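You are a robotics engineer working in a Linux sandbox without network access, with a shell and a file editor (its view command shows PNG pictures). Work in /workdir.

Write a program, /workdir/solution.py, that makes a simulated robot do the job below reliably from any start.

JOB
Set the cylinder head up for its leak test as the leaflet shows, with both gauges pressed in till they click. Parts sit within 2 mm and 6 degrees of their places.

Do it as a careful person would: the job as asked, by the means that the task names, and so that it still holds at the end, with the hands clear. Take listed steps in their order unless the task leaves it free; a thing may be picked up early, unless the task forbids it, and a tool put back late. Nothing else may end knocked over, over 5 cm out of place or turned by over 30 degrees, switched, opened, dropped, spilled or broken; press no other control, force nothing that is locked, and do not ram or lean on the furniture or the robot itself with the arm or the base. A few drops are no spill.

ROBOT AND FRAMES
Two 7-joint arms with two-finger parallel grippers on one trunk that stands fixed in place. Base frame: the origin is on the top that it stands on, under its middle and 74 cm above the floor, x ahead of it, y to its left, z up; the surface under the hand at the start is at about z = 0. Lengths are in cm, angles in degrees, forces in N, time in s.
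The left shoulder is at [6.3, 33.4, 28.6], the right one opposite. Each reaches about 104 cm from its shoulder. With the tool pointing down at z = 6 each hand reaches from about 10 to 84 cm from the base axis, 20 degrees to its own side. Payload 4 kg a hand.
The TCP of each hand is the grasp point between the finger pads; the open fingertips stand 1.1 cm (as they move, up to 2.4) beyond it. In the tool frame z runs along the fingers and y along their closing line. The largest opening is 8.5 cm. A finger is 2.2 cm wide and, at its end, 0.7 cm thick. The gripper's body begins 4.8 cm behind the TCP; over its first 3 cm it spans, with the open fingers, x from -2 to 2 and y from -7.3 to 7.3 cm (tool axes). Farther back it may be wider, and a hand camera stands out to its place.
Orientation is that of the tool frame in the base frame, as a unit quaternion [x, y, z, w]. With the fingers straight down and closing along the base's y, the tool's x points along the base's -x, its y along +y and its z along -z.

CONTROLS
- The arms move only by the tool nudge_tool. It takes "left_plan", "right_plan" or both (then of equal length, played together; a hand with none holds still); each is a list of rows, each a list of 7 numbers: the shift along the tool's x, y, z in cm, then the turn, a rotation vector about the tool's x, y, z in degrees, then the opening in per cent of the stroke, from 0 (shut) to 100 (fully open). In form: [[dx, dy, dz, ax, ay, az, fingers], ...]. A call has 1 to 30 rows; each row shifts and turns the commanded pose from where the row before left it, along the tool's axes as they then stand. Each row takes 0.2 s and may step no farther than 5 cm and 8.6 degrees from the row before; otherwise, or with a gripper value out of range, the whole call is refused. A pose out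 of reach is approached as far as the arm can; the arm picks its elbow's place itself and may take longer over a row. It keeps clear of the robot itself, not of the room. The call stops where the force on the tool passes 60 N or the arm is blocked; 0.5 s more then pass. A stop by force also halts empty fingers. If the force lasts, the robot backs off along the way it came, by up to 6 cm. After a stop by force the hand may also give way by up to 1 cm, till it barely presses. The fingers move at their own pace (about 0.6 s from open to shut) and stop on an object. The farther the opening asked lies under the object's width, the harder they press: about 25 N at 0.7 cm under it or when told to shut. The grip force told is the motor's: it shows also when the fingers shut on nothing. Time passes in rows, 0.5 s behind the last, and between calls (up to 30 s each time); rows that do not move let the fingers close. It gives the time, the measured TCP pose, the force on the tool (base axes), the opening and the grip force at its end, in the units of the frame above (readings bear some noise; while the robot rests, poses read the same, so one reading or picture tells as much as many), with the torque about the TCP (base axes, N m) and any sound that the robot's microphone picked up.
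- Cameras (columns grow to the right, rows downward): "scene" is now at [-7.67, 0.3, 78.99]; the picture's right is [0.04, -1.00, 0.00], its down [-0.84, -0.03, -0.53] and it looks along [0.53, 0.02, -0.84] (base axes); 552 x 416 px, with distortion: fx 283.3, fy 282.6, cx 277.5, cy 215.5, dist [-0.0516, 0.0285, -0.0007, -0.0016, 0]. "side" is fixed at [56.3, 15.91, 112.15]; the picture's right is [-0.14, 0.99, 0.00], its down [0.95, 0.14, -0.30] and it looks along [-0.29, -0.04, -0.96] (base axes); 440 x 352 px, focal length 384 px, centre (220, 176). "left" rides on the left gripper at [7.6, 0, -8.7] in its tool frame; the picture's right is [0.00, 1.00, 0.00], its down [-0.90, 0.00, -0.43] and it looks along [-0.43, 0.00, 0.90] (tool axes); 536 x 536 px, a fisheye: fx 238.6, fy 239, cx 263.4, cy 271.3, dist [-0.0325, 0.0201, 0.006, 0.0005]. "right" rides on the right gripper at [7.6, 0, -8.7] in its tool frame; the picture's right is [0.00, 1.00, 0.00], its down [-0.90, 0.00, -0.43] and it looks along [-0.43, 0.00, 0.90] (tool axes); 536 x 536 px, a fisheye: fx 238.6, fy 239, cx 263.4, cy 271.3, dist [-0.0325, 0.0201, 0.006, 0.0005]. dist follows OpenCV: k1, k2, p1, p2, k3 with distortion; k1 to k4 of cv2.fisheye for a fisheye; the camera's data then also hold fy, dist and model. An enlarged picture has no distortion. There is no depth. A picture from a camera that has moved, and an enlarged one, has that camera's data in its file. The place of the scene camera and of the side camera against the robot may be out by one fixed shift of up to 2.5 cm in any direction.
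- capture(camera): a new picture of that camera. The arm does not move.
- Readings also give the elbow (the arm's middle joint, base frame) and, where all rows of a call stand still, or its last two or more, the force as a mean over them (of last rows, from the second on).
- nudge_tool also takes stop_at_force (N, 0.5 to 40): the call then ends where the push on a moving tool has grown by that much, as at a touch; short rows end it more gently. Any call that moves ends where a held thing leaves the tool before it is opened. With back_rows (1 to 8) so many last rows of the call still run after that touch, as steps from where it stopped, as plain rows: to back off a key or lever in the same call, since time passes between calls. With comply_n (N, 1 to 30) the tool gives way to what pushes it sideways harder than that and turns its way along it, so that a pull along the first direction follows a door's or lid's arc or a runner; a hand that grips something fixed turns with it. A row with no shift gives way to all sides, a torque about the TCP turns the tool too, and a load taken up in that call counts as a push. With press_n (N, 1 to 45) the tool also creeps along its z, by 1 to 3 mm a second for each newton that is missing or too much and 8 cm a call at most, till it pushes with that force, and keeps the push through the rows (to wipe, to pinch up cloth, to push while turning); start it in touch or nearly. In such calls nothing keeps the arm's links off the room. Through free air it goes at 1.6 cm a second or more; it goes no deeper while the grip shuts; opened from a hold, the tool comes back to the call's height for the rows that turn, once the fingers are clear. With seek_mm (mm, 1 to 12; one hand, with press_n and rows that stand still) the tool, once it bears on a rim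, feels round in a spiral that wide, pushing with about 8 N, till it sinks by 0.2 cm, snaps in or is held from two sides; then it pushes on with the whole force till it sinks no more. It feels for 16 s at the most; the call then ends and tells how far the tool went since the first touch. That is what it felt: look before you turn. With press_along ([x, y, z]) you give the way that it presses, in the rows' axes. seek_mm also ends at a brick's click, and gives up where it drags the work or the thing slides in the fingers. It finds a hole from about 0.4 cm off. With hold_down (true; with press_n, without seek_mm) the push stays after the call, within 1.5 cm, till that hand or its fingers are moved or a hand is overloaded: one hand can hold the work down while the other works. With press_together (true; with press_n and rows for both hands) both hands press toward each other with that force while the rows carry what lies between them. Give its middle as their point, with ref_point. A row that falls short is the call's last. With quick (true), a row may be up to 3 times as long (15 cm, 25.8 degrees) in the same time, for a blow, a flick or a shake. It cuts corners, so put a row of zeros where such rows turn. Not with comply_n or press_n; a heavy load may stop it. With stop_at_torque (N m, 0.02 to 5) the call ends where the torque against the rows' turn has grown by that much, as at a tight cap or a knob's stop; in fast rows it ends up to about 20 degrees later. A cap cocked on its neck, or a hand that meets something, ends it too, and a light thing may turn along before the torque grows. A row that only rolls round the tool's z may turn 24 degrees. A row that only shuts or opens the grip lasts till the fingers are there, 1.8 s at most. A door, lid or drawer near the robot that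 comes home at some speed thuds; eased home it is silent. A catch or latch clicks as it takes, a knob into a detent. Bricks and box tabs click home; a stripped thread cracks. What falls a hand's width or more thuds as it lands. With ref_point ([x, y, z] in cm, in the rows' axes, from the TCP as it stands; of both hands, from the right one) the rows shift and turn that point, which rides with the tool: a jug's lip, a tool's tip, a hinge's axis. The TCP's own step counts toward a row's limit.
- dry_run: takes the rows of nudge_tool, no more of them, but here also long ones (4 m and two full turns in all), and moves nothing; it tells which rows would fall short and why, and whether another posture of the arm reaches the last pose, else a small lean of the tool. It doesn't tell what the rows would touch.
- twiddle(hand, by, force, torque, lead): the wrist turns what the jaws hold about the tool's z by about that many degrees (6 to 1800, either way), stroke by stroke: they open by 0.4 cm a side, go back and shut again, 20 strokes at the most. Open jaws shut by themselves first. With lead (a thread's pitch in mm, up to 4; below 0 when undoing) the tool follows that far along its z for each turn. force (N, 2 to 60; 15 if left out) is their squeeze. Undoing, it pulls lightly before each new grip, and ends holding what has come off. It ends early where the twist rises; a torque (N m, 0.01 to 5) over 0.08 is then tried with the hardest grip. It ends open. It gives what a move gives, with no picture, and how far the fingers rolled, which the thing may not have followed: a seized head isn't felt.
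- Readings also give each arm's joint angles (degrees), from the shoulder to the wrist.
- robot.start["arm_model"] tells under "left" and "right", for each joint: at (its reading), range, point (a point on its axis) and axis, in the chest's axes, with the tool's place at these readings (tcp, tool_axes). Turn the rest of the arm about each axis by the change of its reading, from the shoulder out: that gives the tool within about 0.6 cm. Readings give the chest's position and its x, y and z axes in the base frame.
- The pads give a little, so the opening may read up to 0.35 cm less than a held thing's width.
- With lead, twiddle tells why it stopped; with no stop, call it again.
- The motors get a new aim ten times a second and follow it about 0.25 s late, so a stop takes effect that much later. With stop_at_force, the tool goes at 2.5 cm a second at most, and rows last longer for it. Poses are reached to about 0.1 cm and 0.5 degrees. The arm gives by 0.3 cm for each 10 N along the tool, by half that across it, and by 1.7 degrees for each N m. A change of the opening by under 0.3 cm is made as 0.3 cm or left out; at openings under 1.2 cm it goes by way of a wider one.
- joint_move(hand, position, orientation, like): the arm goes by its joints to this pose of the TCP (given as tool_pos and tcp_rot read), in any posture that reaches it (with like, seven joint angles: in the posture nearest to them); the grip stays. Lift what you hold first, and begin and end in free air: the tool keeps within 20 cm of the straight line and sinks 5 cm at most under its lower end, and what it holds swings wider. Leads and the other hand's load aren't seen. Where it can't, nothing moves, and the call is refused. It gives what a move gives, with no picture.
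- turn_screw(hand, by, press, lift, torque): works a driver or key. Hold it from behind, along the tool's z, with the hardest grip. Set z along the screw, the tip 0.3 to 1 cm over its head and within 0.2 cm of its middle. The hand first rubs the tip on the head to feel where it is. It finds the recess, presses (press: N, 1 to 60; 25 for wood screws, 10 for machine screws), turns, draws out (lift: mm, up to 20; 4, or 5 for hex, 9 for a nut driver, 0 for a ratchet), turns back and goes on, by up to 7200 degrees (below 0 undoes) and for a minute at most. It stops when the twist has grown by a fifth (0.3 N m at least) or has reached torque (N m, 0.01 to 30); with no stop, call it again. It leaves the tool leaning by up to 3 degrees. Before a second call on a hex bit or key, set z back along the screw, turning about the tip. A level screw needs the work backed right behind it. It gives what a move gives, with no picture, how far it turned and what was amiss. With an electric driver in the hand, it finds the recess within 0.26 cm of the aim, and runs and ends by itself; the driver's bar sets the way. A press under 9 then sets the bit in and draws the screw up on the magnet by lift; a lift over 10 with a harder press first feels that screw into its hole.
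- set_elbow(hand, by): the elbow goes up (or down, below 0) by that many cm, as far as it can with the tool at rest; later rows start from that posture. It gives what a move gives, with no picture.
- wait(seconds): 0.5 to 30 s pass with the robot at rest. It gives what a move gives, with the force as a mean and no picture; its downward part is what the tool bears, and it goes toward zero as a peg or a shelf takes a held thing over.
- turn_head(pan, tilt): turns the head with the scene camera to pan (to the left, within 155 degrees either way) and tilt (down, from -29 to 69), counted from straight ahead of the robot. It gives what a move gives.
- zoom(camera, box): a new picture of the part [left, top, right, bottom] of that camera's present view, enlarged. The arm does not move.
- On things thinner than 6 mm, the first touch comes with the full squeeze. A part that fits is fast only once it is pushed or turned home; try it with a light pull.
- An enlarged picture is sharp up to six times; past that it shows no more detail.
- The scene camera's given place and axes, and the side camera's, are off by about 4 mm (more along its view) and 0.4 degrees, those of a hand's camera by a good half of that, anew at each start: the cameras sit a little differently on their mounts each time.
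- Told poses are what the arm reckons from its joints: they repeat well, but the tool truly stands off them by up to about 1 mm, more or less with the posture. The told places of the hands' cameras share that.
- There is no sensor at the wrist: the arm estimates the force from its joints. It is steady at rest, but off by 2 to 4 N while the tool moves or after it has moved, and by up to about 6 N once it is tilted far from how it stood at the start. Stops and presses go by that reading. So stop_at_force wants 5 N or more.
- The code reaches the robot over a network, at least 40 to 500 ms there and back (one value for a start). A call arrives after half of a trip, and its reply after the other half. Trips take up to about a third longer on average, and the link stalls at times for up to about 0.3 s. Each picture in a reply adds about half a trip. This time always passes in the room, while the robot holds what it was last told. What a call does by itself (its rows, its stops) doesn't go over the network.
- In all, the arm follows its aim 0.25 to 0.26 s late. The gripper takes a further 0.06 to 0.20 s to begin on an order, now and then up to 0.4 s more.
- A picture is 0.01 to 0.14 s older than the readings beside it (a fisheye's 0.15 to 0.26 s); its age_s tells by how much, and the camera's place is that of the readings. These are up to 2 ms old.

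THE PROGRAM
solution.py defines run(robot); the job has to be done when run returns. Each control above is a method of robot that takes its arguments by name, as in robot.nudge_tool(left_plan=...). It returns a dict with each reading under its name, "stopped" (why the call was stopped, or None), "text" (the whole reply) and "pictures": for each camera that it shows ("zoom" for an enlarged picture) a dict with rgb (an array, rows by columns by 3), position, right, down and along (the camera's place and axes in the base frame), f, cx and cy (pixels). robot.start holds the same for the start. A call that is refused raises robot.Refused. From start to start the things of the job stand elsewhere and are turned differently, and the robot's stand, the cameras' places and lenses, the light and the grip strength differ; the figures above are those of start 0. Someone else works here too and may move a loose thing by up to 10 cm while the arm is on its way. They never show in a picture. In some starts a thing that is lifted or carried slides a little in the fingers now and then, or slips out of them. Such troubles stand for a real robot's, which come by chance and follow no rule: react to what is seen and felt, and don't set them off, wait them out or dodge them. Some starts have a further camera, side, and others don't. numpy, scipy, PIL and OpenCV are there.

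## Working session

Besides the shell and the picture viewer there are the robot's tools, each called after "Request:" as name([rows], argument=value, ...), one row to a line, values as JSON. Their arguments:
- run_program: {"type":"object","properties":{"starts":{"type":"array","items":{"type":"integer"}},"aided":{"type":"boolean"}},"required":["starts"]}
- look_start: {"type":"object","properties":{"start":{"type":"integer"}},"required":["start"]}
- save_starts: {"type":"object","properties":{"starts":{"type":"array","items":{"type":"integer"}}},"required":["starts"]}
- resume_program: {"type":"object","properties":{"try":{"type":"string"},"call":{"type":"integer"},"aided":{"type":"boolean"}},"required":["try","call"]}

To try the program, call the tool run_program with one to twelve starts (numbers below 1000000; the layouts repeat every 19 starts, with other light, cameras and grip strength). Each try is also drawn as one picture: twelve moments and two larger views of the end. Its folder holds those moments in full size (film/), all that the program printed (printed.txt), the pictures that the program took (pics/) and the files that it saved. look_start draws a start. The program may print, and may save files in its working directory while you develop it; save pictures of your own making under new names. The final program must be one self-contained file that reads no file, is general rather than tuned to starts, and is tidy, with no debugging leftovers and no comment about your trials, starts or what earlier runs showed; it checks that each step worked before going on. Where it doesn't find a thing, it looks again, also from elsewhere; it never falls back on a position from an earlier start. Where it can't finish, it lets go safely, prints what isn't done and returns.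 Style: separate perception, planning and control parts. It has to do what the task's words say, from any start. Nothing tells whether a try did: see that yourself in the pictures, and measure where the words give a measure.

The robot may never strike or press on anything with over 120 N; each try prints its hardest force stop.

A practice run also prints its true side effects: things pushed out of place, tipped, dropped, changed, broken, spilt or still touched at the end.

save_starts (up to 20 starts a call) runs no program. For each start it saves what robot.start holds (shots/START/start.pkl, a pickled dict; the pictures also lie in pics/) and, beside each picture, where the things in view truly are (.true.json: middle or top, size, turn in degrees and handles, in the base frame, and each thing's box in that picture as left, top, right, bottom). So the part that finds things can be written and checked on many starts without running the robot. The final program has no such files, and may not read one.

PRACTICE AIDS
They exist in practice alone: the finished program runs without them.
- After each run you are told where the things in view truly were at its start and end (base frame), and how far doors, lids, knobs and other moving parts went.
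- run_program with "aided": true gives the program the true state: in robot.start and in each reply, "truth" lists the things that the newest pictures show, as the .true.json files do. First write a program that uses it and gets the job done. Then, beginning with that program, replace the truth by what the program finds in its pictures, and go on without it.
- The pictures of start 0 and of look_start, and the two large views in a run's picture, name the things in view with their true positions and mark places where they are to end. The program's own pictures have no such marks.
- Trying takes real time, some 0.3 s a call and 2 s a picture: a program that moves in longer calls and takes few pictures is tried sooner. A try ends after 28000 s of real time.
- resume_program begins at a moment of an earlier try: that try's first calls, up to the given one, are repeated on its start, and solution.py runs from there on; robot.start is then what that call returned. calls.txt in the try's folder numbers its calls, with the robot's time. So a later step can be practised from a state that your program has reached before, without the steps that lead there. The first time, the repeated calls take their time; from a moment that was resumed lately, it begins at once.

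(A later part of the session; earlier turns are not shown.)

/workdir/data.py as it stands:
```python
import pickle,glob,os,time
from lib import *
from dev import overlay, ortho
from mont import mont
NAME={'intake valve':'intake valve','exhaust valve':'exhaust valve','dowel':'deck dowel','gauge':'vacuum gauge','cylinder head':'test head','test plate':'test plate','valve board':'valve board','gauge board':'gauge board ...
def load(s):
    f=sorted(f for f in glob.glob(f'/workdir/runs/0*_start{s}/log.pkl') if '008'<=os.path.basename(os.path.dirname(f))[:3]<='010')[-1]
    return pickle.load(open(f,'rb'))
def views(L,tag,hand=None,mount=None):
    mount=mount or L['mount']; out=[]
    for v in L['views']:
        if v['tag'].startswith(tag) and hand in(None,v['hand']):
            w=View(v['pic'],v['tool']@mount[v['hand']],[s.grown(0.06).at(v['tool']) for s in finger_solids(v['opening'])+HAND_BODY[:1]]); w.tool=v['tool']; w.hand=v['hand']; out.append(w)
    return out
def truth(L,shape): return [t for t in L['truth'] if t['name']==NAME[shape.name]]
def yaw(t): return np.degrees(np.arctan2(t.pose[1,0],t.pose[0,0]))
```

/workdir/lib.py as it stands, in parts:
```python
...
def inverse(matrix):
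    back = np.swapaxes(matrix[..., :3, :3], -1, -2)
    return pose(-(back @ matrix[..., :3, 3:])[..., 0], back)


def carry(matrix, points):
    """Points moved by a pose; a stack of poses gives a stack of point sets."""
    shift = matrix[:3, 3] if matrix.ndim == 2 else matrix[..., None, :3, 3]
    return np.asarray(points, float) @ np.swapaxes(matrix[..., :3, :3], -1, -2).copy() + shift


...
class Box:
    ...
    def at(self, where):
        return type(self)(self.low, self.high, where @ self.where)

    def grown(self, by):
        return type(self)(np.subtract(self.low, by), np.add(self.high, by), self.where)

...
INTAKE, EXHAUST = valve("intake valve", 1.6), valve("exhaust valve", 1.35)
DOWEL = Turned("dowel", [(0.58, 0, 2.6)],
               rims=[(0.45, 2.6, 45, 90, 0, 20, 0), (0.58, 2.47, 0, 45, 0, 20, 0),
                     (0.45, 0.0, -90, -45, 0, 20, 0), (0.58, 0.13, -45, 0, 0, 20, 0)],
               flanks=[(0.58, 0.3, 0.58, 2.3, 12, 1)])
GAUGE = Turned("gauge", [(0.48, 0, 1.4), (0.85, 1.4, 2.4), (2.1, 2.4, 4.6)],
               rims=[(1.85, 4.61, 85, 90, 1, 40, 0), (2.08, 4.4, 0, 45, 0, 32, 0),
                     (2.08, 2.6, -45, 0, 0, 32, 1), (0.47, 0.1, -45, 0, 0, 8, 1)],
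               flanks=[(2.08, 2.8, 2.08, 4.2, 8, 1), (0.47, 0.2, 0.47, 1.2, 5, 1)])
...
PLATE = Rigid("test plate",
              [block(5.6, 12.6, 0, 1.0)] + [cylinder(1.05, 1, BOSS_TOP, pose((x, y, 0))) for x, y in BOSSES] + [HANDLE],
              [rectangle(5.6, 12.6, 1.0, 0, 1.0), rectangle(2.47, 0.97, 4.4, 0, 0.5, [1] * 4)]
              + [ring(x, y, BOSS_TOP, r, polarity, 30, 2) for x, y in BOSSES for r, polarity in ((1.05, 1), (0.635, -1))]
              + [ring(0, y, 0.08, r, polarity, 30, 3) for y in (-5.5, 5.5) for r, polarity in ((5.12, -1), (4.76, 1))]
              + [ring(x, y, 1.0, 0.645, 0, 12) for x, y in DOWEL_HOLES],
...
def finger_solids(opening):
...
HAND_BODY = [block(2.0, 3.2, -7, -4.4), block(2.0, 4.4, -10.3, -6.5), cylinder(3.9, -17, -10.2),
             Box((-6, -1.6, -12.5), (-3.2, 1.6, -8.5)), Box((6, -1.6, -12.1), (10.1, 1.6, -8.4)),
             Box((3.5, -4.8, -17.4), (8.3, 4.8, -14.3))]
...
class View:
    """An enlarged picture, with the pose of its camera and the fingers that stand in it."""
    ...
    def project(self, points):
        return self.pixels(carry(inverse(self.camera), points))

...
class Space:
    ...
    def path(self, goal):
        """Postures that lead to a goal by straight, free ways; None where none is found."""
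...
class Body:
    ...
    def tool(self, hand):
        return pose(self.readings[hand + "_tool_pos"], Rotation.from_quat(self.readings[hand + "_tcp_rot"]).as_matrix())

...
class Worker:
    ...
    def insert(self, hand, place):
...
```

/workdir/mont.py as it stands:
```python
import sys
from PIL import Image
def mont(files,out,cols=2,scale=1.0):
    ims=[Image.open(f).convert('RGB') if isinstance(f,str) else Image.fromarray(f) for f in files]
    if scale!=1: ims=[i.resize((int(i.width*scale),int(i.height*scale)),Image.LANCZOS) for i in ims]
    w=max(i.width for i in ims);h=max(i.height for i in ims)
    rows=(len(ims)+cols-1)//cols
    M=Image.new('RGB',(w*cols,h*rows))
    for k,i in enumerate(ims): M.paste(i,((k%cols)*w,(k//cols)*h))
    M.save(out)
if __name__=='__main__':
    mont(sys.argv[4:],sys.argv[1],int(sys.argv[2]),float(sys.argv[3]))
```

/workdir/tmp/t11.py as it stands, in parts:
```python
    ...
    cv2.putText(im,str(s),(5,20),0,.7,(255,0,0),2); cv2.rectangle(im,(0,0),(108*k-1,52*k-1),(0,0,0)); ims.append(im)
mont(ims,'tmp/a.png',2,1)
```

Request:
resume_program(try="012_start8", call=618)

```text
start 8: the program ran to its end; ended at 909 s after 40 calls; force stops 0; side effects: none; picture: runs/014_start8/film.png
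truly, at the start (base frame, cm): intake valve middle [27.2, 37.9, 4.8], turned -94.0 degrees; intake valve middle [32.9, 32.3, 4.8], turned -94.0 degrees; intake valve middle [26.6, 27.5, 4.8], turned -94.0 degrees; intake valve middle [32.3, 21.9, 4.8], turned -94.0 degrees; exhaust valve middle [33.2, 37.5, 4.8], turned -94.0 degrees; exhaust valve middle [26.9, 32.7, 4.8], turned -94.0 degrees; exhaust valve middle [32.6, 27.1, 4.8], turned -94.0 degrees; exhaust valve middle [26.3, 22.3, 4.8], turned -94.0 degrees; deck dowel middle [23.3, -22.1, 1.7], turned -89.0 degrees; deck dowel middle [23.3, -26.6, 1.7], turned -89.0 degrees; test plate middle [38.9, -33.7, 3.7], turned -60.0 degrees; vacuum gauge middle [23.4, -33.1, 2.7], turned -89.0 degrees; vacuum gauge middle [20.9, -46.3, 2.3], turned -19.0 degrees; leak test leaflet middle [56.4, 4.3, 13.3], turned -89.0 degrees; test head middle [27.5, 0.0, 5.3], turned -90.0 degrees; valve board middle [29.8, 29.9, 1.7], turned -94.0 degrees
truly, at the end (base frame, cm): intake valve middle [29.6, -3.5, 6.0], turned -165.0 degrees; intake valve middle [29.5, -7.6, 6.0], turned -148.0 degrees; intake valve middle [29.6, 3.4, 6.0], turned -126.0 degrees; intake valve middle [29.6, 7.6, 6.0], turned -117.0 degrees; exhaust valve middle [25.5, -7.5, 6.0], turned 172.0 degrees; exhaust valve middle [25.5, -3.5, 6.0], turned -132.0 degrees; exhaust valve middle [25.5, 3.5, 6.0], turned -145.0 degrees; exhaust valve middle [25.5, 7.5, 6.0], turned -121.0 degrees; deck dowel middle [31.5, -11.3, 10.9], turned -105.0 degrees; deck dowel middle [23.3, -26.6, 1.7], turned -89.0 degrees; test plate middle [28.6, 0.4, 12.9], turned 85.0 degrees; vacuum gauge middle [28.0, -5.7, 14.1], turned -105.0 degrees; vacuum gauge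 middle [29.1, 6.6, 14.2], turned 7.0 degrees; test head middle [27.5, 0.0, 5.3], turned -90.0 degrees; gauge board middle [30.4, -32.0, 0.7], turned -89.0 degrees; leak test leaflet middle [56.4, 4.3, 13.3], turned -89.0 degrees
time: 833.3
left_tool_pos: [37.34, 45.03, 37.27]
left_tcp_rot: [0.002, 1.0, 0.002, 0.0]
left_ft_force: [0.7, -1.7, -2.0]
left_wrist_torque: [0.34, 0.23, 0.11]
left_opening: 3.71
left_finger_force: 0.0
left_joint angles: [49.6, 4.7, 77.7, 93.0, -4.5, 85.9, -151.3]
left_elbow: [9.4, 30.6, 70.51]
right_tool_pos: [27.46, 4.88, 23.68]
right_tcp_rot: [-0.003, 1.0, -0.002, 0.001]
right_ft_force: [-0.5, 0.8, -1.8]
right_wrist_torque: [-0.04, -0.01, 0.05]
right_opening: 0.0
right_finger_force: 24.6
right_joint angles: [101.6, 72.7, 121.1, 95.3, -67.0, 117.5, -175.3]
right_elbow: [-0.7, 6.81, 40.61]
right hand out of reach, approached as far as the arm can: row 5 (row 5: joint 6, 7 at its end (1 is at the shoulder); short by 1.4 cm and 0.0 degrees)
right joints allow a turn about the tool's z of: [0.0, -40.0]
chest position: [0.01, 0.02, 28.58]
chest axes: [[1.0, 0.0, 0.0], [0.0, 1.0, 0.0], [0.0, 0.0, 1.0]]
head pan, tilt: [-3.9, 59.0]
time: 834.4
left_tool_pos: [37.34, 45.03, 37.27]
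left_tcp_rot: [0.002, 1.0, 0.002, 0.0]
left_ft_force: [0.7, -1.9, -2.0]
left_wrist_torque: [0.37, 0.23, 0.11]
left_opening: 3.71
left_finger_force: 0.2
left_joint angles: [49.6, 4.7, 77.7, 93.0, -4.5, 85.9, -151.3]
left_elbow: [9.4, 30.6, 70.51]
right_tool_pos: [27.55, 5.67, 20.96]
right_tcp_rot: [-0.003, 1.0, 0.002, 0.001]
right_ft_force: [-0.9, 2.2, -2.4]
right_wrist_torque: [-0.27, 0.03, 0.01]
right_opening: 0.0
right_finger_force: 24.1
right_joint angles: [101.4, 76.4, 120.6, 97.3, -70.8, 117.3, -175.3]
right_elbow: [-0.61, 7.5, 37.9]
right hand out of reach, approached as far as the arm can: row 2 (row 2: joint 6, 7 at its end (1 is at the shoulder); short by 1.0 cm and 0.0 degrees)
right joints allow a turn about the tool's z of: [0.0, 0.0]
chest position: [0.01, 0.02, 28.58]
chest axes: [[1.0, 0.0, 0.0], [0.0, 1.0, 0.0], [0.0, 0.0, 1.0]]
head pan, tilt: [-3.9, 59.0]
0.3 0.02 2.4 True | 0.8 0.96 1.9 True | 1.4 0.49 0.7 True | 2.2 1.16 1.2 True | 3.0 1.15 -0.2 True | 3.6 1.15 0.7 True | 4.2 1.18 -0.5 True | 5 2.22 -0.9 True |
```

```bash
cd /workdir; export OMP_NUM_THREADS=1; cat > tmp/t13.py <<'E'
import sys; sys.path.insert(0,'/workdir')
from data import *
SH={s.name:s for s in(INTAKE,EXHAUST,DOWEL,GAUGE,PLATE)}
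def getview(d,n):
    D=pickle.load(open(f'{d}/v{n:03d}.pkl','rb')); v=View(D['pic'],D['camera'],[s.grown(0.06).at(D['tool']) for s in finger_solids(D['opening'])+HAND_BODY[:1]]); v.tool=D['tool']; v.opening=D['opening']; return v
if __name__=='__main__':
  ims=[]
  for d in('runs/011_start8','runs/011_start7'):
    for f in sorted(glob.glob(d+'/h*.pkl')):
        n=int(f[-7:-4]); H=pickle.load(open(f,'rb'))
        if 'valve' not in H['shape']: continue
        v=getview(d,n); c=v.project(carry(v.tool@inverse(H['hold']),0.8*Z))
        im=cv2.resize(cv2.getRectSubPix(v.picture['rgb'],(70,110),tuple(map(float,c))),None,fx=2,fy=2,interpolation=cv2.INTER_CUBIC); cv2.putText(im,str(n),(2,14),0,.5,(255,255,0)); ims.append(im)
  mont(ims,'tmp/a.png',12,1)
E
python3 tmp/t13.py
```

```text
(no output)
```

View /workdir/tmp/a.png

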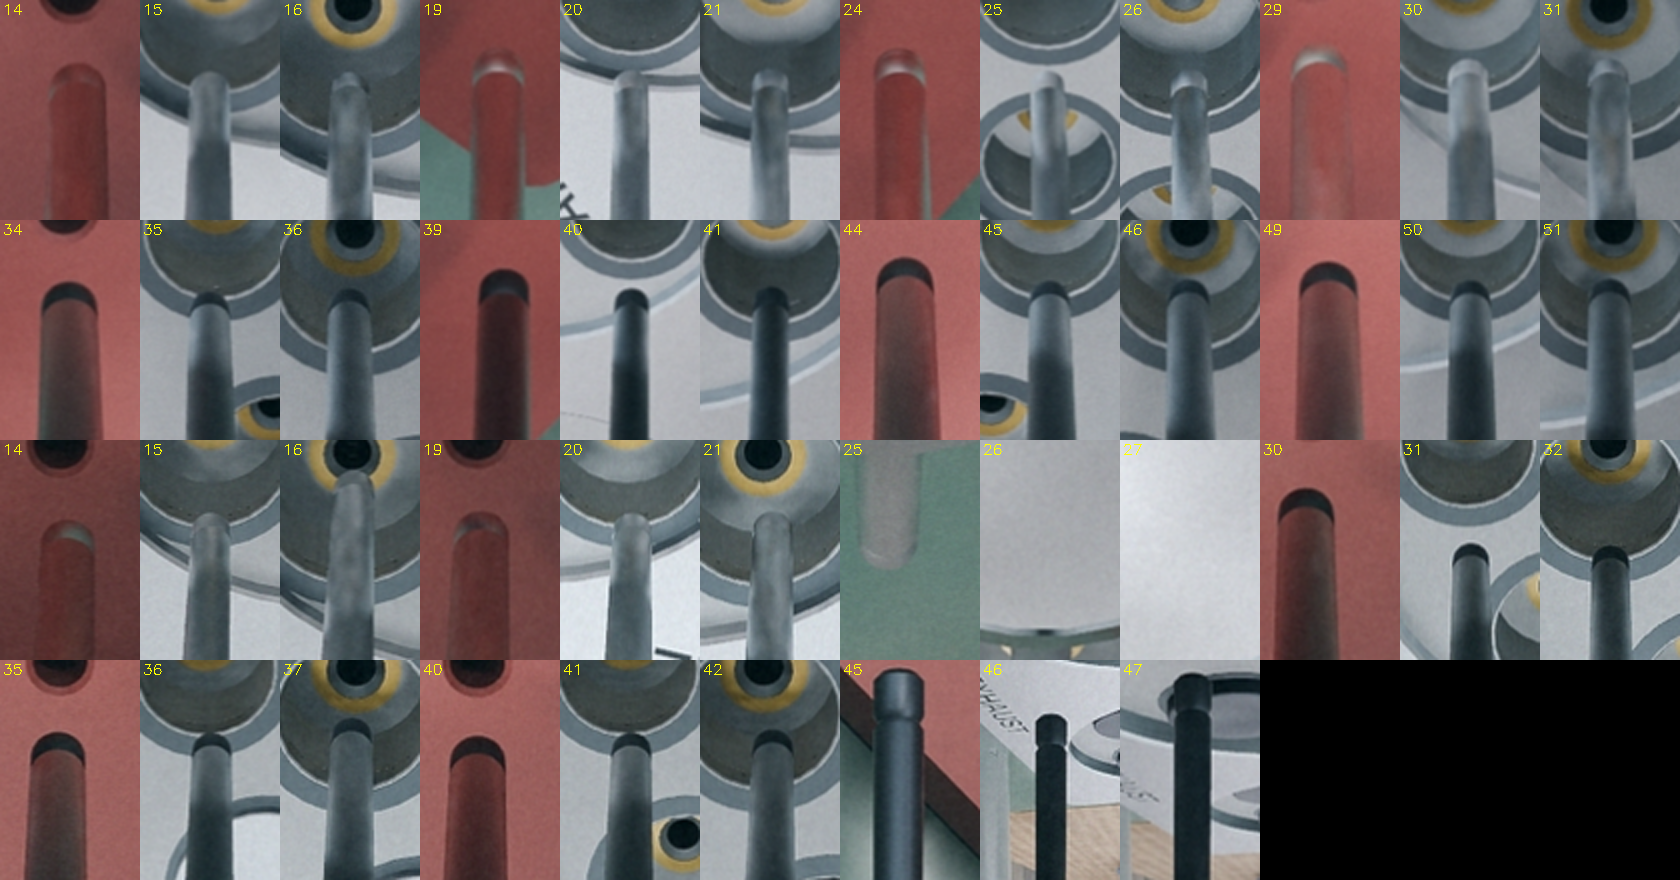

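```bash
cd /workdir && ls && wc -l src/*.py && cat build.sh mkdev.sh && cat devhook.py
```

```text
__pycache__
build.sh
data.py
dev.py
devhook.py
kin0.py
lib.py
mkdev.sh
mont.py
pics
runs
shots
showlog.py
solution.py
src
start0
summ.py
tmp
   18 src/00_head.py
  200 src/10_geometry.py
  183 src/20_models.py
  261 src/30_vision.py
  218 src/40_finding.py
  208 src/50_arms.py
  185 src/60_grips.py
  114 src/70_robot.py
  238 src/80_job.py
 1625 total
#!/bin/bash
cd /workdir; cat src/[0-8]*.py > lib.py; python3 -c "import lib"
#!/bin/bash
# solution.py = library + logging hooks (+ an optional experiment file)
cd /workdir; ./build.sh
{ cat lib.py; cat <<'X'

_run=run
def run(robot):
    import sys; sys.path.insert(0,'/workdir'); import devhook; devhook.install(globals())
    return globals().get('experiment',_run)(robot)
X
[ -n "$1" ] && cat $1; } > solution.py
"""Development hooks: logs calls and fits, saves overlays."""
import time, pickle, traceback, functools, cv2, numpy as np
def install(G):
    log=open('trace.txt','w'); S=dict(t=0,n=0,views=[]); t0=time.time()
    np.set_printoptions(precision=2,suppress=True,linewidth=200)
    def say(*a): print('%6.1f'%S['t'],*a,file=log,flush=True)
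    G['say']=say; G['S']=S
    Body=G['Body']; call=Body.call; gap=G['gap']; angle=G['angle']; Z=G['Z']
    def logged_call(self,control,**a):
        r=call(self,control,**a); S['t']=r.get('time',S['t']); S['body']=self
        h=a.get('hand') or ('left' if 'left_plan' in a else 'right' if 'right_plan' in a else None)
        if h:
            o={k:v for k,v in a.items() if k not in('hand','position','orientation','like','left_plan','right_plan')}
            extra=''
            if control=='joint_move': extra='dq %.0f'%np.abs(self.posture(h)-a['like']).max()
            else: extra='rows %d'%len(a.get(h+'_plan',()))
            known=('time','pictures','text','stopped','truth','chest position','chest axes','head pan, tilt')
            more={k:v for k,v in r.items() if k not in known and not k.startswith(('left','right','stopped'))}
            say('   ',control[:5],h[0],self.tool(h)[:3,3],'F',self.force(h),'op',self.opening(h),extra,o or '',(r['stopped'] or '')[:90],more or '')
        return r
    Body.call=logged_call
    view=Body.view
    def logged_view(self,hand,*a,**k):
        v=view(self,hand,*a,**k); S['n']+=1; v.n=S['n']
        pickle.dump(dict(pic=v.picture,camera=v.camera,tool=v.tool,opening=self.opening(hand),hand=hand),open('v%03d.pkl'%v.n,'wb'))
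        say('  view',v.n,hand[0]); return v
    Body.view=logged_view
    def draw(v,t):
        im=getattr(v,'im',None)
        if im is None: im=v.im=v.picture['rgb'].copy()
        _,px,_,_,_,vis=G['trace'](v,t.shape,t.pose[None],list(v.fingers))
        for u in px[vis]: cv2.circle(im,tuple(np.round(u*16).astype(int)),14,(0,255,0) if isinstance(t.shape,G['Turned']) else (255,0,255),-1,cv2.LINE_AA,4)
        cv2.imwrite('o%03d.png'%v.n,im[...,::-1])
    def wrap(name,show):
        f=G.get(name)
        if f is None: return
        def g(*a,**k):
            t=time.time(); r=f(*a,**k)
            try: show(r,time.time()-t,*a,**k)
            except Exception: say(traceback.format_exc())
            return r
        G[name]=g
    def six(a,b):
        d=G['inverse'](a)@b; return d[:3,3],G['rotvec'](d[:3,:3]).round(1)
    def s_spot(r,dt,v,part,*a,**k): draw(v,r); say('  spot',r.shape.name,'%.2f'%r.score,r.middle,'d',r.middle-part.middle,'%.1f'%angle(r.axis,part.axis))
    def s_reg(r,dt,v,th,*a,**k): draw(v,r); say('  register',r.shape.name,'%.2f'%r.score,*six(th.pose,r.pose))
    def s_hand(r,dt,v,shape,hold,*a,**k):
        draw(v,r); pickle.dump(dict(shape=shape.name,hold=hold),open('h%03d.pkl'%v.n,'wb'))
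        say('  in_hand',shape.name,'%.2f'%r.score,'tip in tool',G['carry'](G['inverse'](v.tool),r.pose[:3,3]),'was',G['inverse'](hold)[:3,3],'turn %.1f'%angle(r.axis,(v.tool@G['inverse'](hold))[:3,2]),'t%.1f'%dt)
    def s_parts(r,dt,views,shapes,count,*a,**k): say('  found',count,['%s %.2f %s %.0f'%(p.shape.name[0],p.score,p.middle.round(1),angle(p.axis,Z)) for p in r],'t%.0f'%dt)
    def s_fix(r,dt,*a,**k): say('  fixture',r.shape.name,'%.2f'%r.score,r.middle,'t%.0f'%dt)
    def s_cal(r,dt,*a,**k): say('  calibrate',*six(np.eye(4),r[0]),'%.2f'%r[1].score,r[1].middle)
    def s_picks(r,dt,space,part,*a,**k):
        d=lambda p:'w%.1f pitch %.0f op %.1f cost %.1f z%s lift %s'%(p.grip.width,np.degrees(np.arctan2(-p.grip.tool[0,2],-p.grip.tool[2,2])),p.opening,p.cost,p.tool[:3,2],p.lift)
        say('  picks',part.shape.name,part.middle,len(r),d(r[0]) if r else '','t%.1f'%dt)
    for n,f in dict(spot=s_spot,register=s_reg,in_hand=s_hand,find_parts=s_parts,find_fixture=s_fix,calibrate=s_cal,plan_picks=s_picks).items(): wrap(n,f)
    G['draw']=draw
    def method(cls,name):
        f=getattr(cls,name)
        def g(self,*a,**k):
            say(name.upper(),*[x if isinstance(x,(str,int,float)) else getattr(getattr(x,'shape',None),'name',x if isinstance(x,np.ndarray) and x.size<4 else '') for x in a],'| real %.0f'%(time.time()-t0))
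            try: return f(self,*a,**k)
            except G['Trouble'] as e:
                if not getattr(e,'said',0): say('!! TROUBLE',e); e.said=1
                raise
        setattr(cls,name,g)
    for cls in('Scout','Worker','Job'):
        for name in('find_fixtures','survey','choose','take','insert','fill','confirm','press','set_aside','recover','search','put_down','shove'):
            if cls in G and hasattr(G[cls],name): method(G[cls],name)
```

```bash
cd /workdir && cat src/0*.py src/10_*.py src/20_*.py
```

```text
"""Sets the cylinder head up for its leak test.

The leaflet's order is kept: four intake valves, four exhaust valves, two
dowels, the test plate, two gauges.  Each part is found in the hand cameras'
pictures by fitting its outline, gripped, measured again in the hand against
its place, put in with a guarded move and checked in a last picture.

Lengths are in cm, angles in degrees, forces in N.  A pose is a 4 x 4 matrix.
The file has four parts: geometry and models, perception, planning, control.
"""
import functools
from dataclasses import dataclass, field

import cv2
import numpy as np
from scipy import ndimage
from scipy.spatial.transform import Rotation


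# =============================================================================
# Geometry
# =============================================================================

X, Y, Z = np.eye(3)


def dot(a, b):
    return np.einsum("...i,...i->...", a, b)


def norm(v):
    return np.sqrt(dot(v, v))


def largest(v):
    return functools.reduce(np.maximum, np.moveaxis(v, -1, 0))


def unit(v):
    v = np.asarray(v, float)
    return v / (norm(v)[..., None] + 1e-12)


def angle(a, b):
    return np.degrees(np.arccos(np.clip(dot(unit(a), unit(b)), -1, 1)))


def turn(axis, degrees):
    """Rotation matrices about a unit axis, for one angle or many."""
    return Rotation.from_rotvec(np.radians(degrees)[..., None] * np.asarray(axis, float)).as_matrix()


def rotvec(rotation):
    return Rotation.from_matrix(rotation).as_rotvec(degrees=True)


def pose(place=np.zeros(3), rotation=np.eye(3)):
    """One pose, or a stack of them."""
    place, rotation = np.asarray(place, float), np.asarray(rotation, float)
    matrix = np.zeros(np.broadcast_shapes(place.shape[:-1], rotation.shape[:-2]) + (4, 4))
    matrix[..., :3, :3], matrix[..., :3, 3], matrix[..., 3, 3] = rotation, place, 1
    return matrix


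def small_pose(six):
    """The pose for a shift and a rotation vector."""
    return pose(six[..., :3], Rotation.from_rotvec(six[..., 3:], degrees=True).as_matrix())


def inverse(matrix):
    back = np.swapaxes(matrix[..., :3, :3], -1, -2)
    return pose(-(back @ matrix[..., :3, 3:])[..., 0], back)


def carry(matrix, points):
    """Points moved by a pose; a stack of poses gives a stack of point sets."""
    shift = matrix[:3, 3] if matrix.ndim == 2 else matrix[..., None, :3, 3]
    return np.asarray(points, float) @ np.swapaxes(matrix[..., :3, :3], -1, -2).copy() + shift


def shifted(matrix, shift):
    return pose(matrix[..., :3, 3] + shift, matrix[..., :3, :3])


def frame(z, towards_x=(0.8, 0.6, 0.01)):
    """A rotation whose z is given and whose x lies as near to towards_x as it can."""
    z = unit(z)
    y = unit(np.cross(z, towards_x))
    return np.stack([np.cross(y, z), y, z], -1)


def least_turn(start, end):
    """The smallest rotation that takes one direction to another."""
    return turn(unit(np.cross(start, end)), angle(start, end))


def between(a, b, share):
    turned = Rotation.from_rotvec(share * rotvec(a[:3, :3].T @ b[:3, :3]), degrees=True)
    return pose(a[:3, 3] + share * (b[:3, 3] - a[:3, 3]), a[:3, :3] @ turned.as_matrix())


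def gap(a, b):
    """How far two poses are apart, as a length and an angle."""
    return norm(a[:3, 3] - b[:3, 3]), norm(rotvec(a[:3, :3].T @ b[:3, :3]))


def spread(low, high, step):
    return np.linspace(low, high, max(2, int(np.ceil(abs(high - low) / step)) + 1))


def grid(*axes):
    return np.stack(np.meshgrid(*axes, indexing="ij"), -1).reshape(-1, len(axes))


def slab(start, way, low, high):
    """Where a line enters and leaves the space between two bounds."""
    way = np.where(np.abs(way) < 1e-9, 1e-9, way)
    a, b = (low - start) / way, (high - start) / way
    return np.minimum(a, b), np.maximum(a, b)


@dataclass
class Box:
    """A box between two corners that are given in the frame of a pose."""
    low: tuple
    high: tuple
    where: np.ndarray = field(default_factory=pose)

    def at(self, where):
        return type(self)(self.low, self.high, where @ self.where)

    def grown(self, by):
        return type(self)(np.subtract(self.low, by), np.add(self.high, by), self.where)

    def bounds(self):
        """The middle and half sides of an upright box around it."""
        half = np.abs(self.where[:3, :3]) @ np.subtract(self.high, self.low) / 2
        return carry(self.where, np.add(self.low, self.high) / 2), half

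    def edges(self):
        """The ends of its twelve edges, in its own frame."""
        corners = grid(*zip(self.low, self.high))
        return [(corners[i], corners[i + step]) for step in (1, 2, 4) for i in range(8) if not i & step]

    def excess(self, local):
        return np.maximum(self.low - local, local - self.high)

    def passage(self, start, way):
        enter, leave = slab(start, way, self.low, self.high)
        return largest(enter), -largest(-leave)

    def distance(self, points):
        over = self.excess(carry(inverse(self.where), points))
        return norm(np.maximum(over, 0)) + np.minimum(largest(over), 0)

    def hides(self, points, eye):
        """Whether the line of sight from the eye to each point passes through it."""
        back = inverse(self.where)
        start = carry(back, eye)
        enter, leave = self.passage(start, carry(back, points) - start)
        return (enter < leave) & (enter < 1) & (leave > 0)

    def skin(self, step):
        """Points on its surface."""
        points = grid(*[spread(a, b, step) for a, b in zip(self.low, self.high)])
        outer = (np.isclose(points, self.low) | np.isclose(points, self.high)).any(1)
        return carry(self.where, points[outer])


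class Cylinder(Box):
    """The cylinder along z that fills a box centred on that axis."""

    def excess(self, local):
        z = local[..., 2]
        return np.stack([norm(local[..., :2]) - self.high[0], np.maximum(self.low[2] - z, z - self.high[2])], -1)

    def passage(self, start, way):
        place, run = start[..., :2], way[..., :2]
        square = dot(run, run) + 1e-12
        middle = -dot(place, run) / square
        half = np.sqrt(np.maximum(middle ** 2 - (dot(place, place) - self.high[0] ** 2) / square, 0))
        enter, leave = slab(start[..., 2], way[..., 2], self.low[2], self.high[2])
        return np.maximum(enter, middle - half), np.minimum(leave, middle + half)

    def skin(self, step):
        radius = self.high[0]
        a, z = grid(spread(0, 2 * np.pi, min(step / radius, 1.6))[1:], spread(self.low[2], self.high[2], step)).T
        return carry(self.where, np.stack([radius * np.cos(a), radius * np.sin(a), z], -1))


def cylinder(radius, low, high, where=pose()):
    return Cylinder((-radius, -radius, low), (radius, radius, high), where)


def block(half_x, half_y, low, high, where=pose()):
    return Box((-half_x, -half_y, low), (half_x, half_y, high), where)


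def clearance(points, solids, enough=5.0):
    """Each point's distance from the nearest solid, counted up to `enough`."""
    flat = points.reshape(-1, 3)
    nearest, columns = np.full(len(flat), float(enough)), flat.T.copy()
    for solid in solids:
        middle, half = solid.bounds()
        near = np.flatnonzero(np.abs(columns[2] - middle[2]) < half[2] + enough)
        for i in (1, 0):
            near = near[np.abs(columns[i, near] - middle[i]) < half[i] + enough]
        if len(near):
            nearest[near] = np.minimum(nearest[near], solid.distance(flat[near]))
    return nearest.reshape(points.shape[:-1])


def hidden(points, eye, solids):
    result = np.zeros(points.shape[:-1], bool)
    for solid in solids:
        result |= solid.hides(points, eye)
    return result


# =============================================================================
# Models: the shapes of the job's things and of the robot's hand
# =============================================================================
# A shape has solids, for collisions and for what it hides, and an outline:
# points on its edges, each with a tangent, a polarity (1: brighter to the left
# of the tangent as seen from above, -1: darker, 0: either) and a group.  A shape
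# counts as seen only where each of its groups is.

def ring(x, y, z, radius, polarity, count, group=0):
    a = np.linspace(0, 2 * np.pi, count, endpoint=False)
    c, s, one = np.cos(a), np.sin(a), np.ones(count)
    return np.stack([x + radius * c, y + radius * s, z * one, -s, c, 0 * one, polarity * one, group * one], 1)


def line(a, b, polarity, count, group=0):
    points = np.linspace(a, b, count + 2)[1:-1]
    return np.hstack([points, np.tile([*unit(np.subtract(b, a)), polarity, group], (count, 1))])


def polygon(corners, polarity, step, groups):
    sides = zip(corners, np.roll(corners, -1, 0), groups)
    return np.vstack([line(a, b, polarity, int(norm(np.subtract(b, a)) / step), group) for a, b, group in sides])


def rectangle(half_x, half_y, z, polarity, step, groups=(0, 0, 0, 0)):
    return polygon([(half_x * i, half_y * j, z) for i, j in ((1, -1), (1, 1), (-1, 1), (-1, -1))],
                   polarity, step, groups)


class Rigid:
    """A shape whose edges are the same from wherever it is seen."""

    def __init__(self, name, solids, edges, covers=(), middle=0.0):
        self.name, self.solids, self.covers, self.middle = name, solids, covers, middle * Z
        self.edges = np.vstack(edges)
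        self.groups = np.unique(self.edges[:, 7])

    def outline(self, eyes, every=1):
        """Points, tangents, polarity, group and visibility as seen from each eye (N x 1 x 3)."""
        edges = self.edges[::every]
        points = np.broadcast_to(edges[:, :3], (len(eyes), len(edges), 3))
        return points, edges[:, 3:6], edges[:, 6], edges[:, 7], ~hidden(points, eyes, self.covers)


class Turned:
    """A shape turned about its z, which rises from the end that goes in first.

    rims: (radius, z, slopes of the two faces that meet there, polarity, count, group);
    a slope is the angle of the face's normal above the level.
    flanks: (radius, z, radius, z, count, group), cones whose sides show against the background.
    """

    def __init__(self, name, sections, rims, flanks):
        self.name, self.sections = name, sections
        self.solids = [cylinder(*section) for section in sections]
        self.radius, _, self.length = sections[-1]
        self.covers = [self.solids[-1].grown(-0.14)]
        self.middle = self.length / 2 * Z
        self.rims = np.array([(r, z, low, high, polarity, group, a) for r, z, low, high, polarity, count, group in rims
                              for a in np.linspace(0, 2 * np.pi, count, endpoint=False)])
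        self.flanks = np.array([(r, z, (r0 - r1) / (z1 - z0), group, side) for r0, z0, r1, z1, count, group in flanks
                                for side in (1, -1) for r, z in np.linspace((r0, z0), (r1, z1), count)])
        self.groups = np.union1d(self.rims[:, 5], self.flanks[:, 3])

    def outline(self, eyes, every=1):
        away, height, bearing = norm(eyes[..., :2]), eyes[..., 2], np.arctan2(eyes[..., 1], eyes[..., 0])

        r, z, low, high, polarity, rim_group, a = self.rims[::every].T
        c, s, one = np.cos(a + bearing), np.sin(a + bearing), np.ones_like(away)
        rim_points, rim_tangents = np.stack([r * c, r * s, z * one], -1), np.stack([-s, c, 0 * c], -1)
        facing = [np.cos(slope) * (away * np.cos(a) - r) + np.sin(slope) * (height - z) > 0
                  for slope in np.radians([low, high])]

        r, z, taper, flank_group, side = self.flanks[::every].T
        cosine = (r - taper * (height - z)) / (away + 1e-9)
        a = bearing + side * np.arccos(np.clip(cosine, -1, 1))
        c, s = np.cos(a), np.sin(a)
        flank_points = np.stack([r * c, r * s, z * one], -1)
        flank_tangents = np.stack([-taper * c, -taper * s, np.ones_like(c)], -1)

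        points = np.concatenate([rim_points, flank_points], 1)
        visible = np.concatenate([facing[0] | facing[1], np.abs(cosine) < 0.9], 1)
        return (points, np.concatenate([rim_tangents, flank_tangents], 1), np.r_[polarity, 0 * r],
                np.r_[rim_group, flank_group], visible & ~hidden(points, eyes, self.covers))


def valve(name, radius):
    return Turned(name, [(0.28, 0, 8.8), (0.7, 7.8, 8.8), (radius, 8.4, 8.8)],
                  rims=[(radius, 8.79, 0, 90, 0, 40, 1), (radius, 8.5, -90, 0, 0, 24, 1),
                        (0.25, 0.02, -90, -5, 0, 12, 2)],
                  flanks=[(0.265, 0.5, 0.265, 3.4, 12, 2), (0.265, 3.7, 0.265, 6.8, 12, 0)])


INTAKE, EXHAUST = valve("intake valve", 1.6), valve("exhaust valve", 1.35)

DOWEL = Turned("dowel", [(0.58, 0, 2.6)],
               rims=[(0.45, 2.6, 45, 90, 0, 20, 0), (0.58, 2.47, 0, 45, 0, 20, 0),
                     (0.45, 0.0, -90, -45, 0, 20, 0), (0.58, 0.13, -45, 0, 0, 20, 0)],
               flanks=[(0.58, 0.3, 0.58, 2.3, 12, 1)])

GAUGE = Turned("gauge", [(0.48, 0, 1.4), (0.85, 1.4, 2.4), (2.1, 2.4, 4.6)],
               rims=[(1.85, 4.61, 85, 90, 1, 40, 0), (2.08, 4.4, 0, 45, 0, 32, 0),
                     (2.08, 2.6, -45, 0, 0, 32, 1), (0.47, 0.1, -45, 0, 0, 8, 1)],
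               flanks=[(2.08, 2.8, 2.08, 4.2, 8, 1), (0.47, 0.2, 0.47, 1.2, 5, 1)])

# The head's frame lies on the table under its middle, x towards the intake side.
DECK, SEAT, GUIDE = 10.6, 10.24, 8.17
SEATS = {shape: [(x, y) for y in (-7.55, -3.45, 3.45, 7.55)] for shape, x in ((INTAKE, 2.05), (EXHAUST, -2.05))}
DOWEL_HOLES = [(4.0, -11.4), (-4.0, 11.4)]
HEAD = Rigid("cylinder head", [block(6.55, 12.6, 0, DECK), block(7.5, 14, 0, 1.6)],
             [rectangle(6.55, 12.6, DECK, 1, 0.8)]
             + [ring(x, y, SEAT, shape.radius + 0.16, -1, 24, 1) for shape in SEATS for x, y in SEATS[shape]]
             + [ring(0, y, DECK, 4.67, -1, 30, 1) for y in (-5.5, 5.5)], middle=DECK)

# The plate's frame lies in its underside, y along its length.
BOSSES, BOSS_TOP = [(0, -6.2), (0, 6.2)], 2.6
HANDLE = block(2.5, 1.0, 1.0, 4.5)
PLATE = Rigid("test plate",
              [block(5.6, 12.6, 0, 1.0)] + [cylinder(1.05, 1, BOSS_TOP, pose((x, y, 0))) for x, y in BOSSES] + [HANDLE],
              [rectangle(5.6, 12.6, 1.0, 0, 1.0), rectangle(2.47, 0.97, 4.4, 0, 0.5, [1] * 4)]
              + [ring(x, y, BOSS_TOP, r, polarity, 30, 2) for x, y in BOSSES for r, polarity in ((1.05, 1), (0.635, -1))]
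              + [ring(0, y, 0.08, r, polarity, 30, 3) for y in (-5.5, 5.5) for r, polarity in ((5.12, -1), (4.76, 1))]
              + [ring(x, y, 1.0, 0.645, 0, 12) for x, y in DOWEL_HOLES],
              covers=[HANDLE.grown(-0.15)], middle=1.0)

VALVE_BOARD = Rigid("valve board", [block(6, 10.5, 0, 3.4)], [rectangle(6, 10.5, 3.4, 0, 0.6, range(4))], middle=3.4)
GAUGE_BOARD = Rigid("gauge board", [block(10.5, 13.5, 0, 1.4)], [rectangle(10.5, 13.5, 1.4, 0, 0.8, range(4))],
                    middle=1.4)
HOLES = {VALVE_BOARD: [(x, y, 0.4) for x in (-3, 3) for y in (-7.8, -2.6, 2.6, 7.8)],
         GAUGE_BOARD: [(-7 * side, y * side, 0.4) for side in (1, -1) for y in (10, 5.5, -1, -8.5)]}

# The leaflet leans back like an easel and faces -x.
LEAFLET = Rigid("leaflet", [block(9.7, 21, 0, 0.5), Box((0, -21, 0), (9, 21, 30.5), pose((-9.6, 0, 0), turn(Y, 29.2)))],
                [polygon([(-9.5, 21, 0.1), (-9.5, -21, 0.1), (5.3, -21, 26.5), (5.3, 21, 26.5)], 0, 1.0, (0, 1, 0, 2))])


@dataclass(eq=False)
class Thing:
    shape: object
    pose: np.ndarray
    score: float = 0.0

    @property
    def middle(self):
        return carry(self.pose, self.shape.middle)

    @property
    def axis(self):
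        return self.pose[:3, 2]

    def solids(self):
        return [solid.at(self.pose) for solid in self.shape.solids]


def solids_of(things):
    return [solid for thing in things for solid in thing.solids()]


# The hand, in the tool's frame.
STROKE, PAD_LENGTH, PAD_HALF = 8.5, 3.75, 1.1


def fingertip(opening):
    """How far the fingertips stand beyond the TCP; they swing on links as they open."""
    return np.sqrt(5.71 ** 2 - (opening / 2 - 0.49) ** 2) - 3.28


def finger_solids(opening):
    inner, tip = opening / 2, fingertip(opening)
    knuckle = np.array([0, inner + 2.7, tip - 4.4])
    link = np.array([0, 5.8 + 0.13 * opening, tip - 8.8 - 0.15 * opening]) - knuckle
    finger = [Box((-PAD_HALF, inner, tip - PAD_LENGTH), (PAD_HALF, inner + 0.7, tip)),
              Box((-0.75, inner + 0.7, tip - PAD_LENGTH), (0.75, inner + 1.35, tip - 0.6)),
              Box((-1.5, inner, tip - 5.5), (1.5, inner + 2.9, tip - PAD_LENGTH + 0.15)),
              block(1.4, 0.8, -0.6, norm(link) + 0.6, pose(knuckle, frame(link, X)))]
    return finger + [solid.at(pose(rotation=turn(Z, 180))) for solid in finger]


HAND_BODY = [block(2.0, 3.2, -7, -4.4), block(2.0, 4.4, -10.3, -6.5), cylinder(3.9, -17, -10.2),
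             Box((-6, -1.6, -12.5), (-3.2, 1.6, -8.5)), Box((6, -1.6, -12.1), (10.1, 1.6, -8.4)),
             Box((3.5, -4.8, -17.4), (8.3, 4.8, -14.3))]
```

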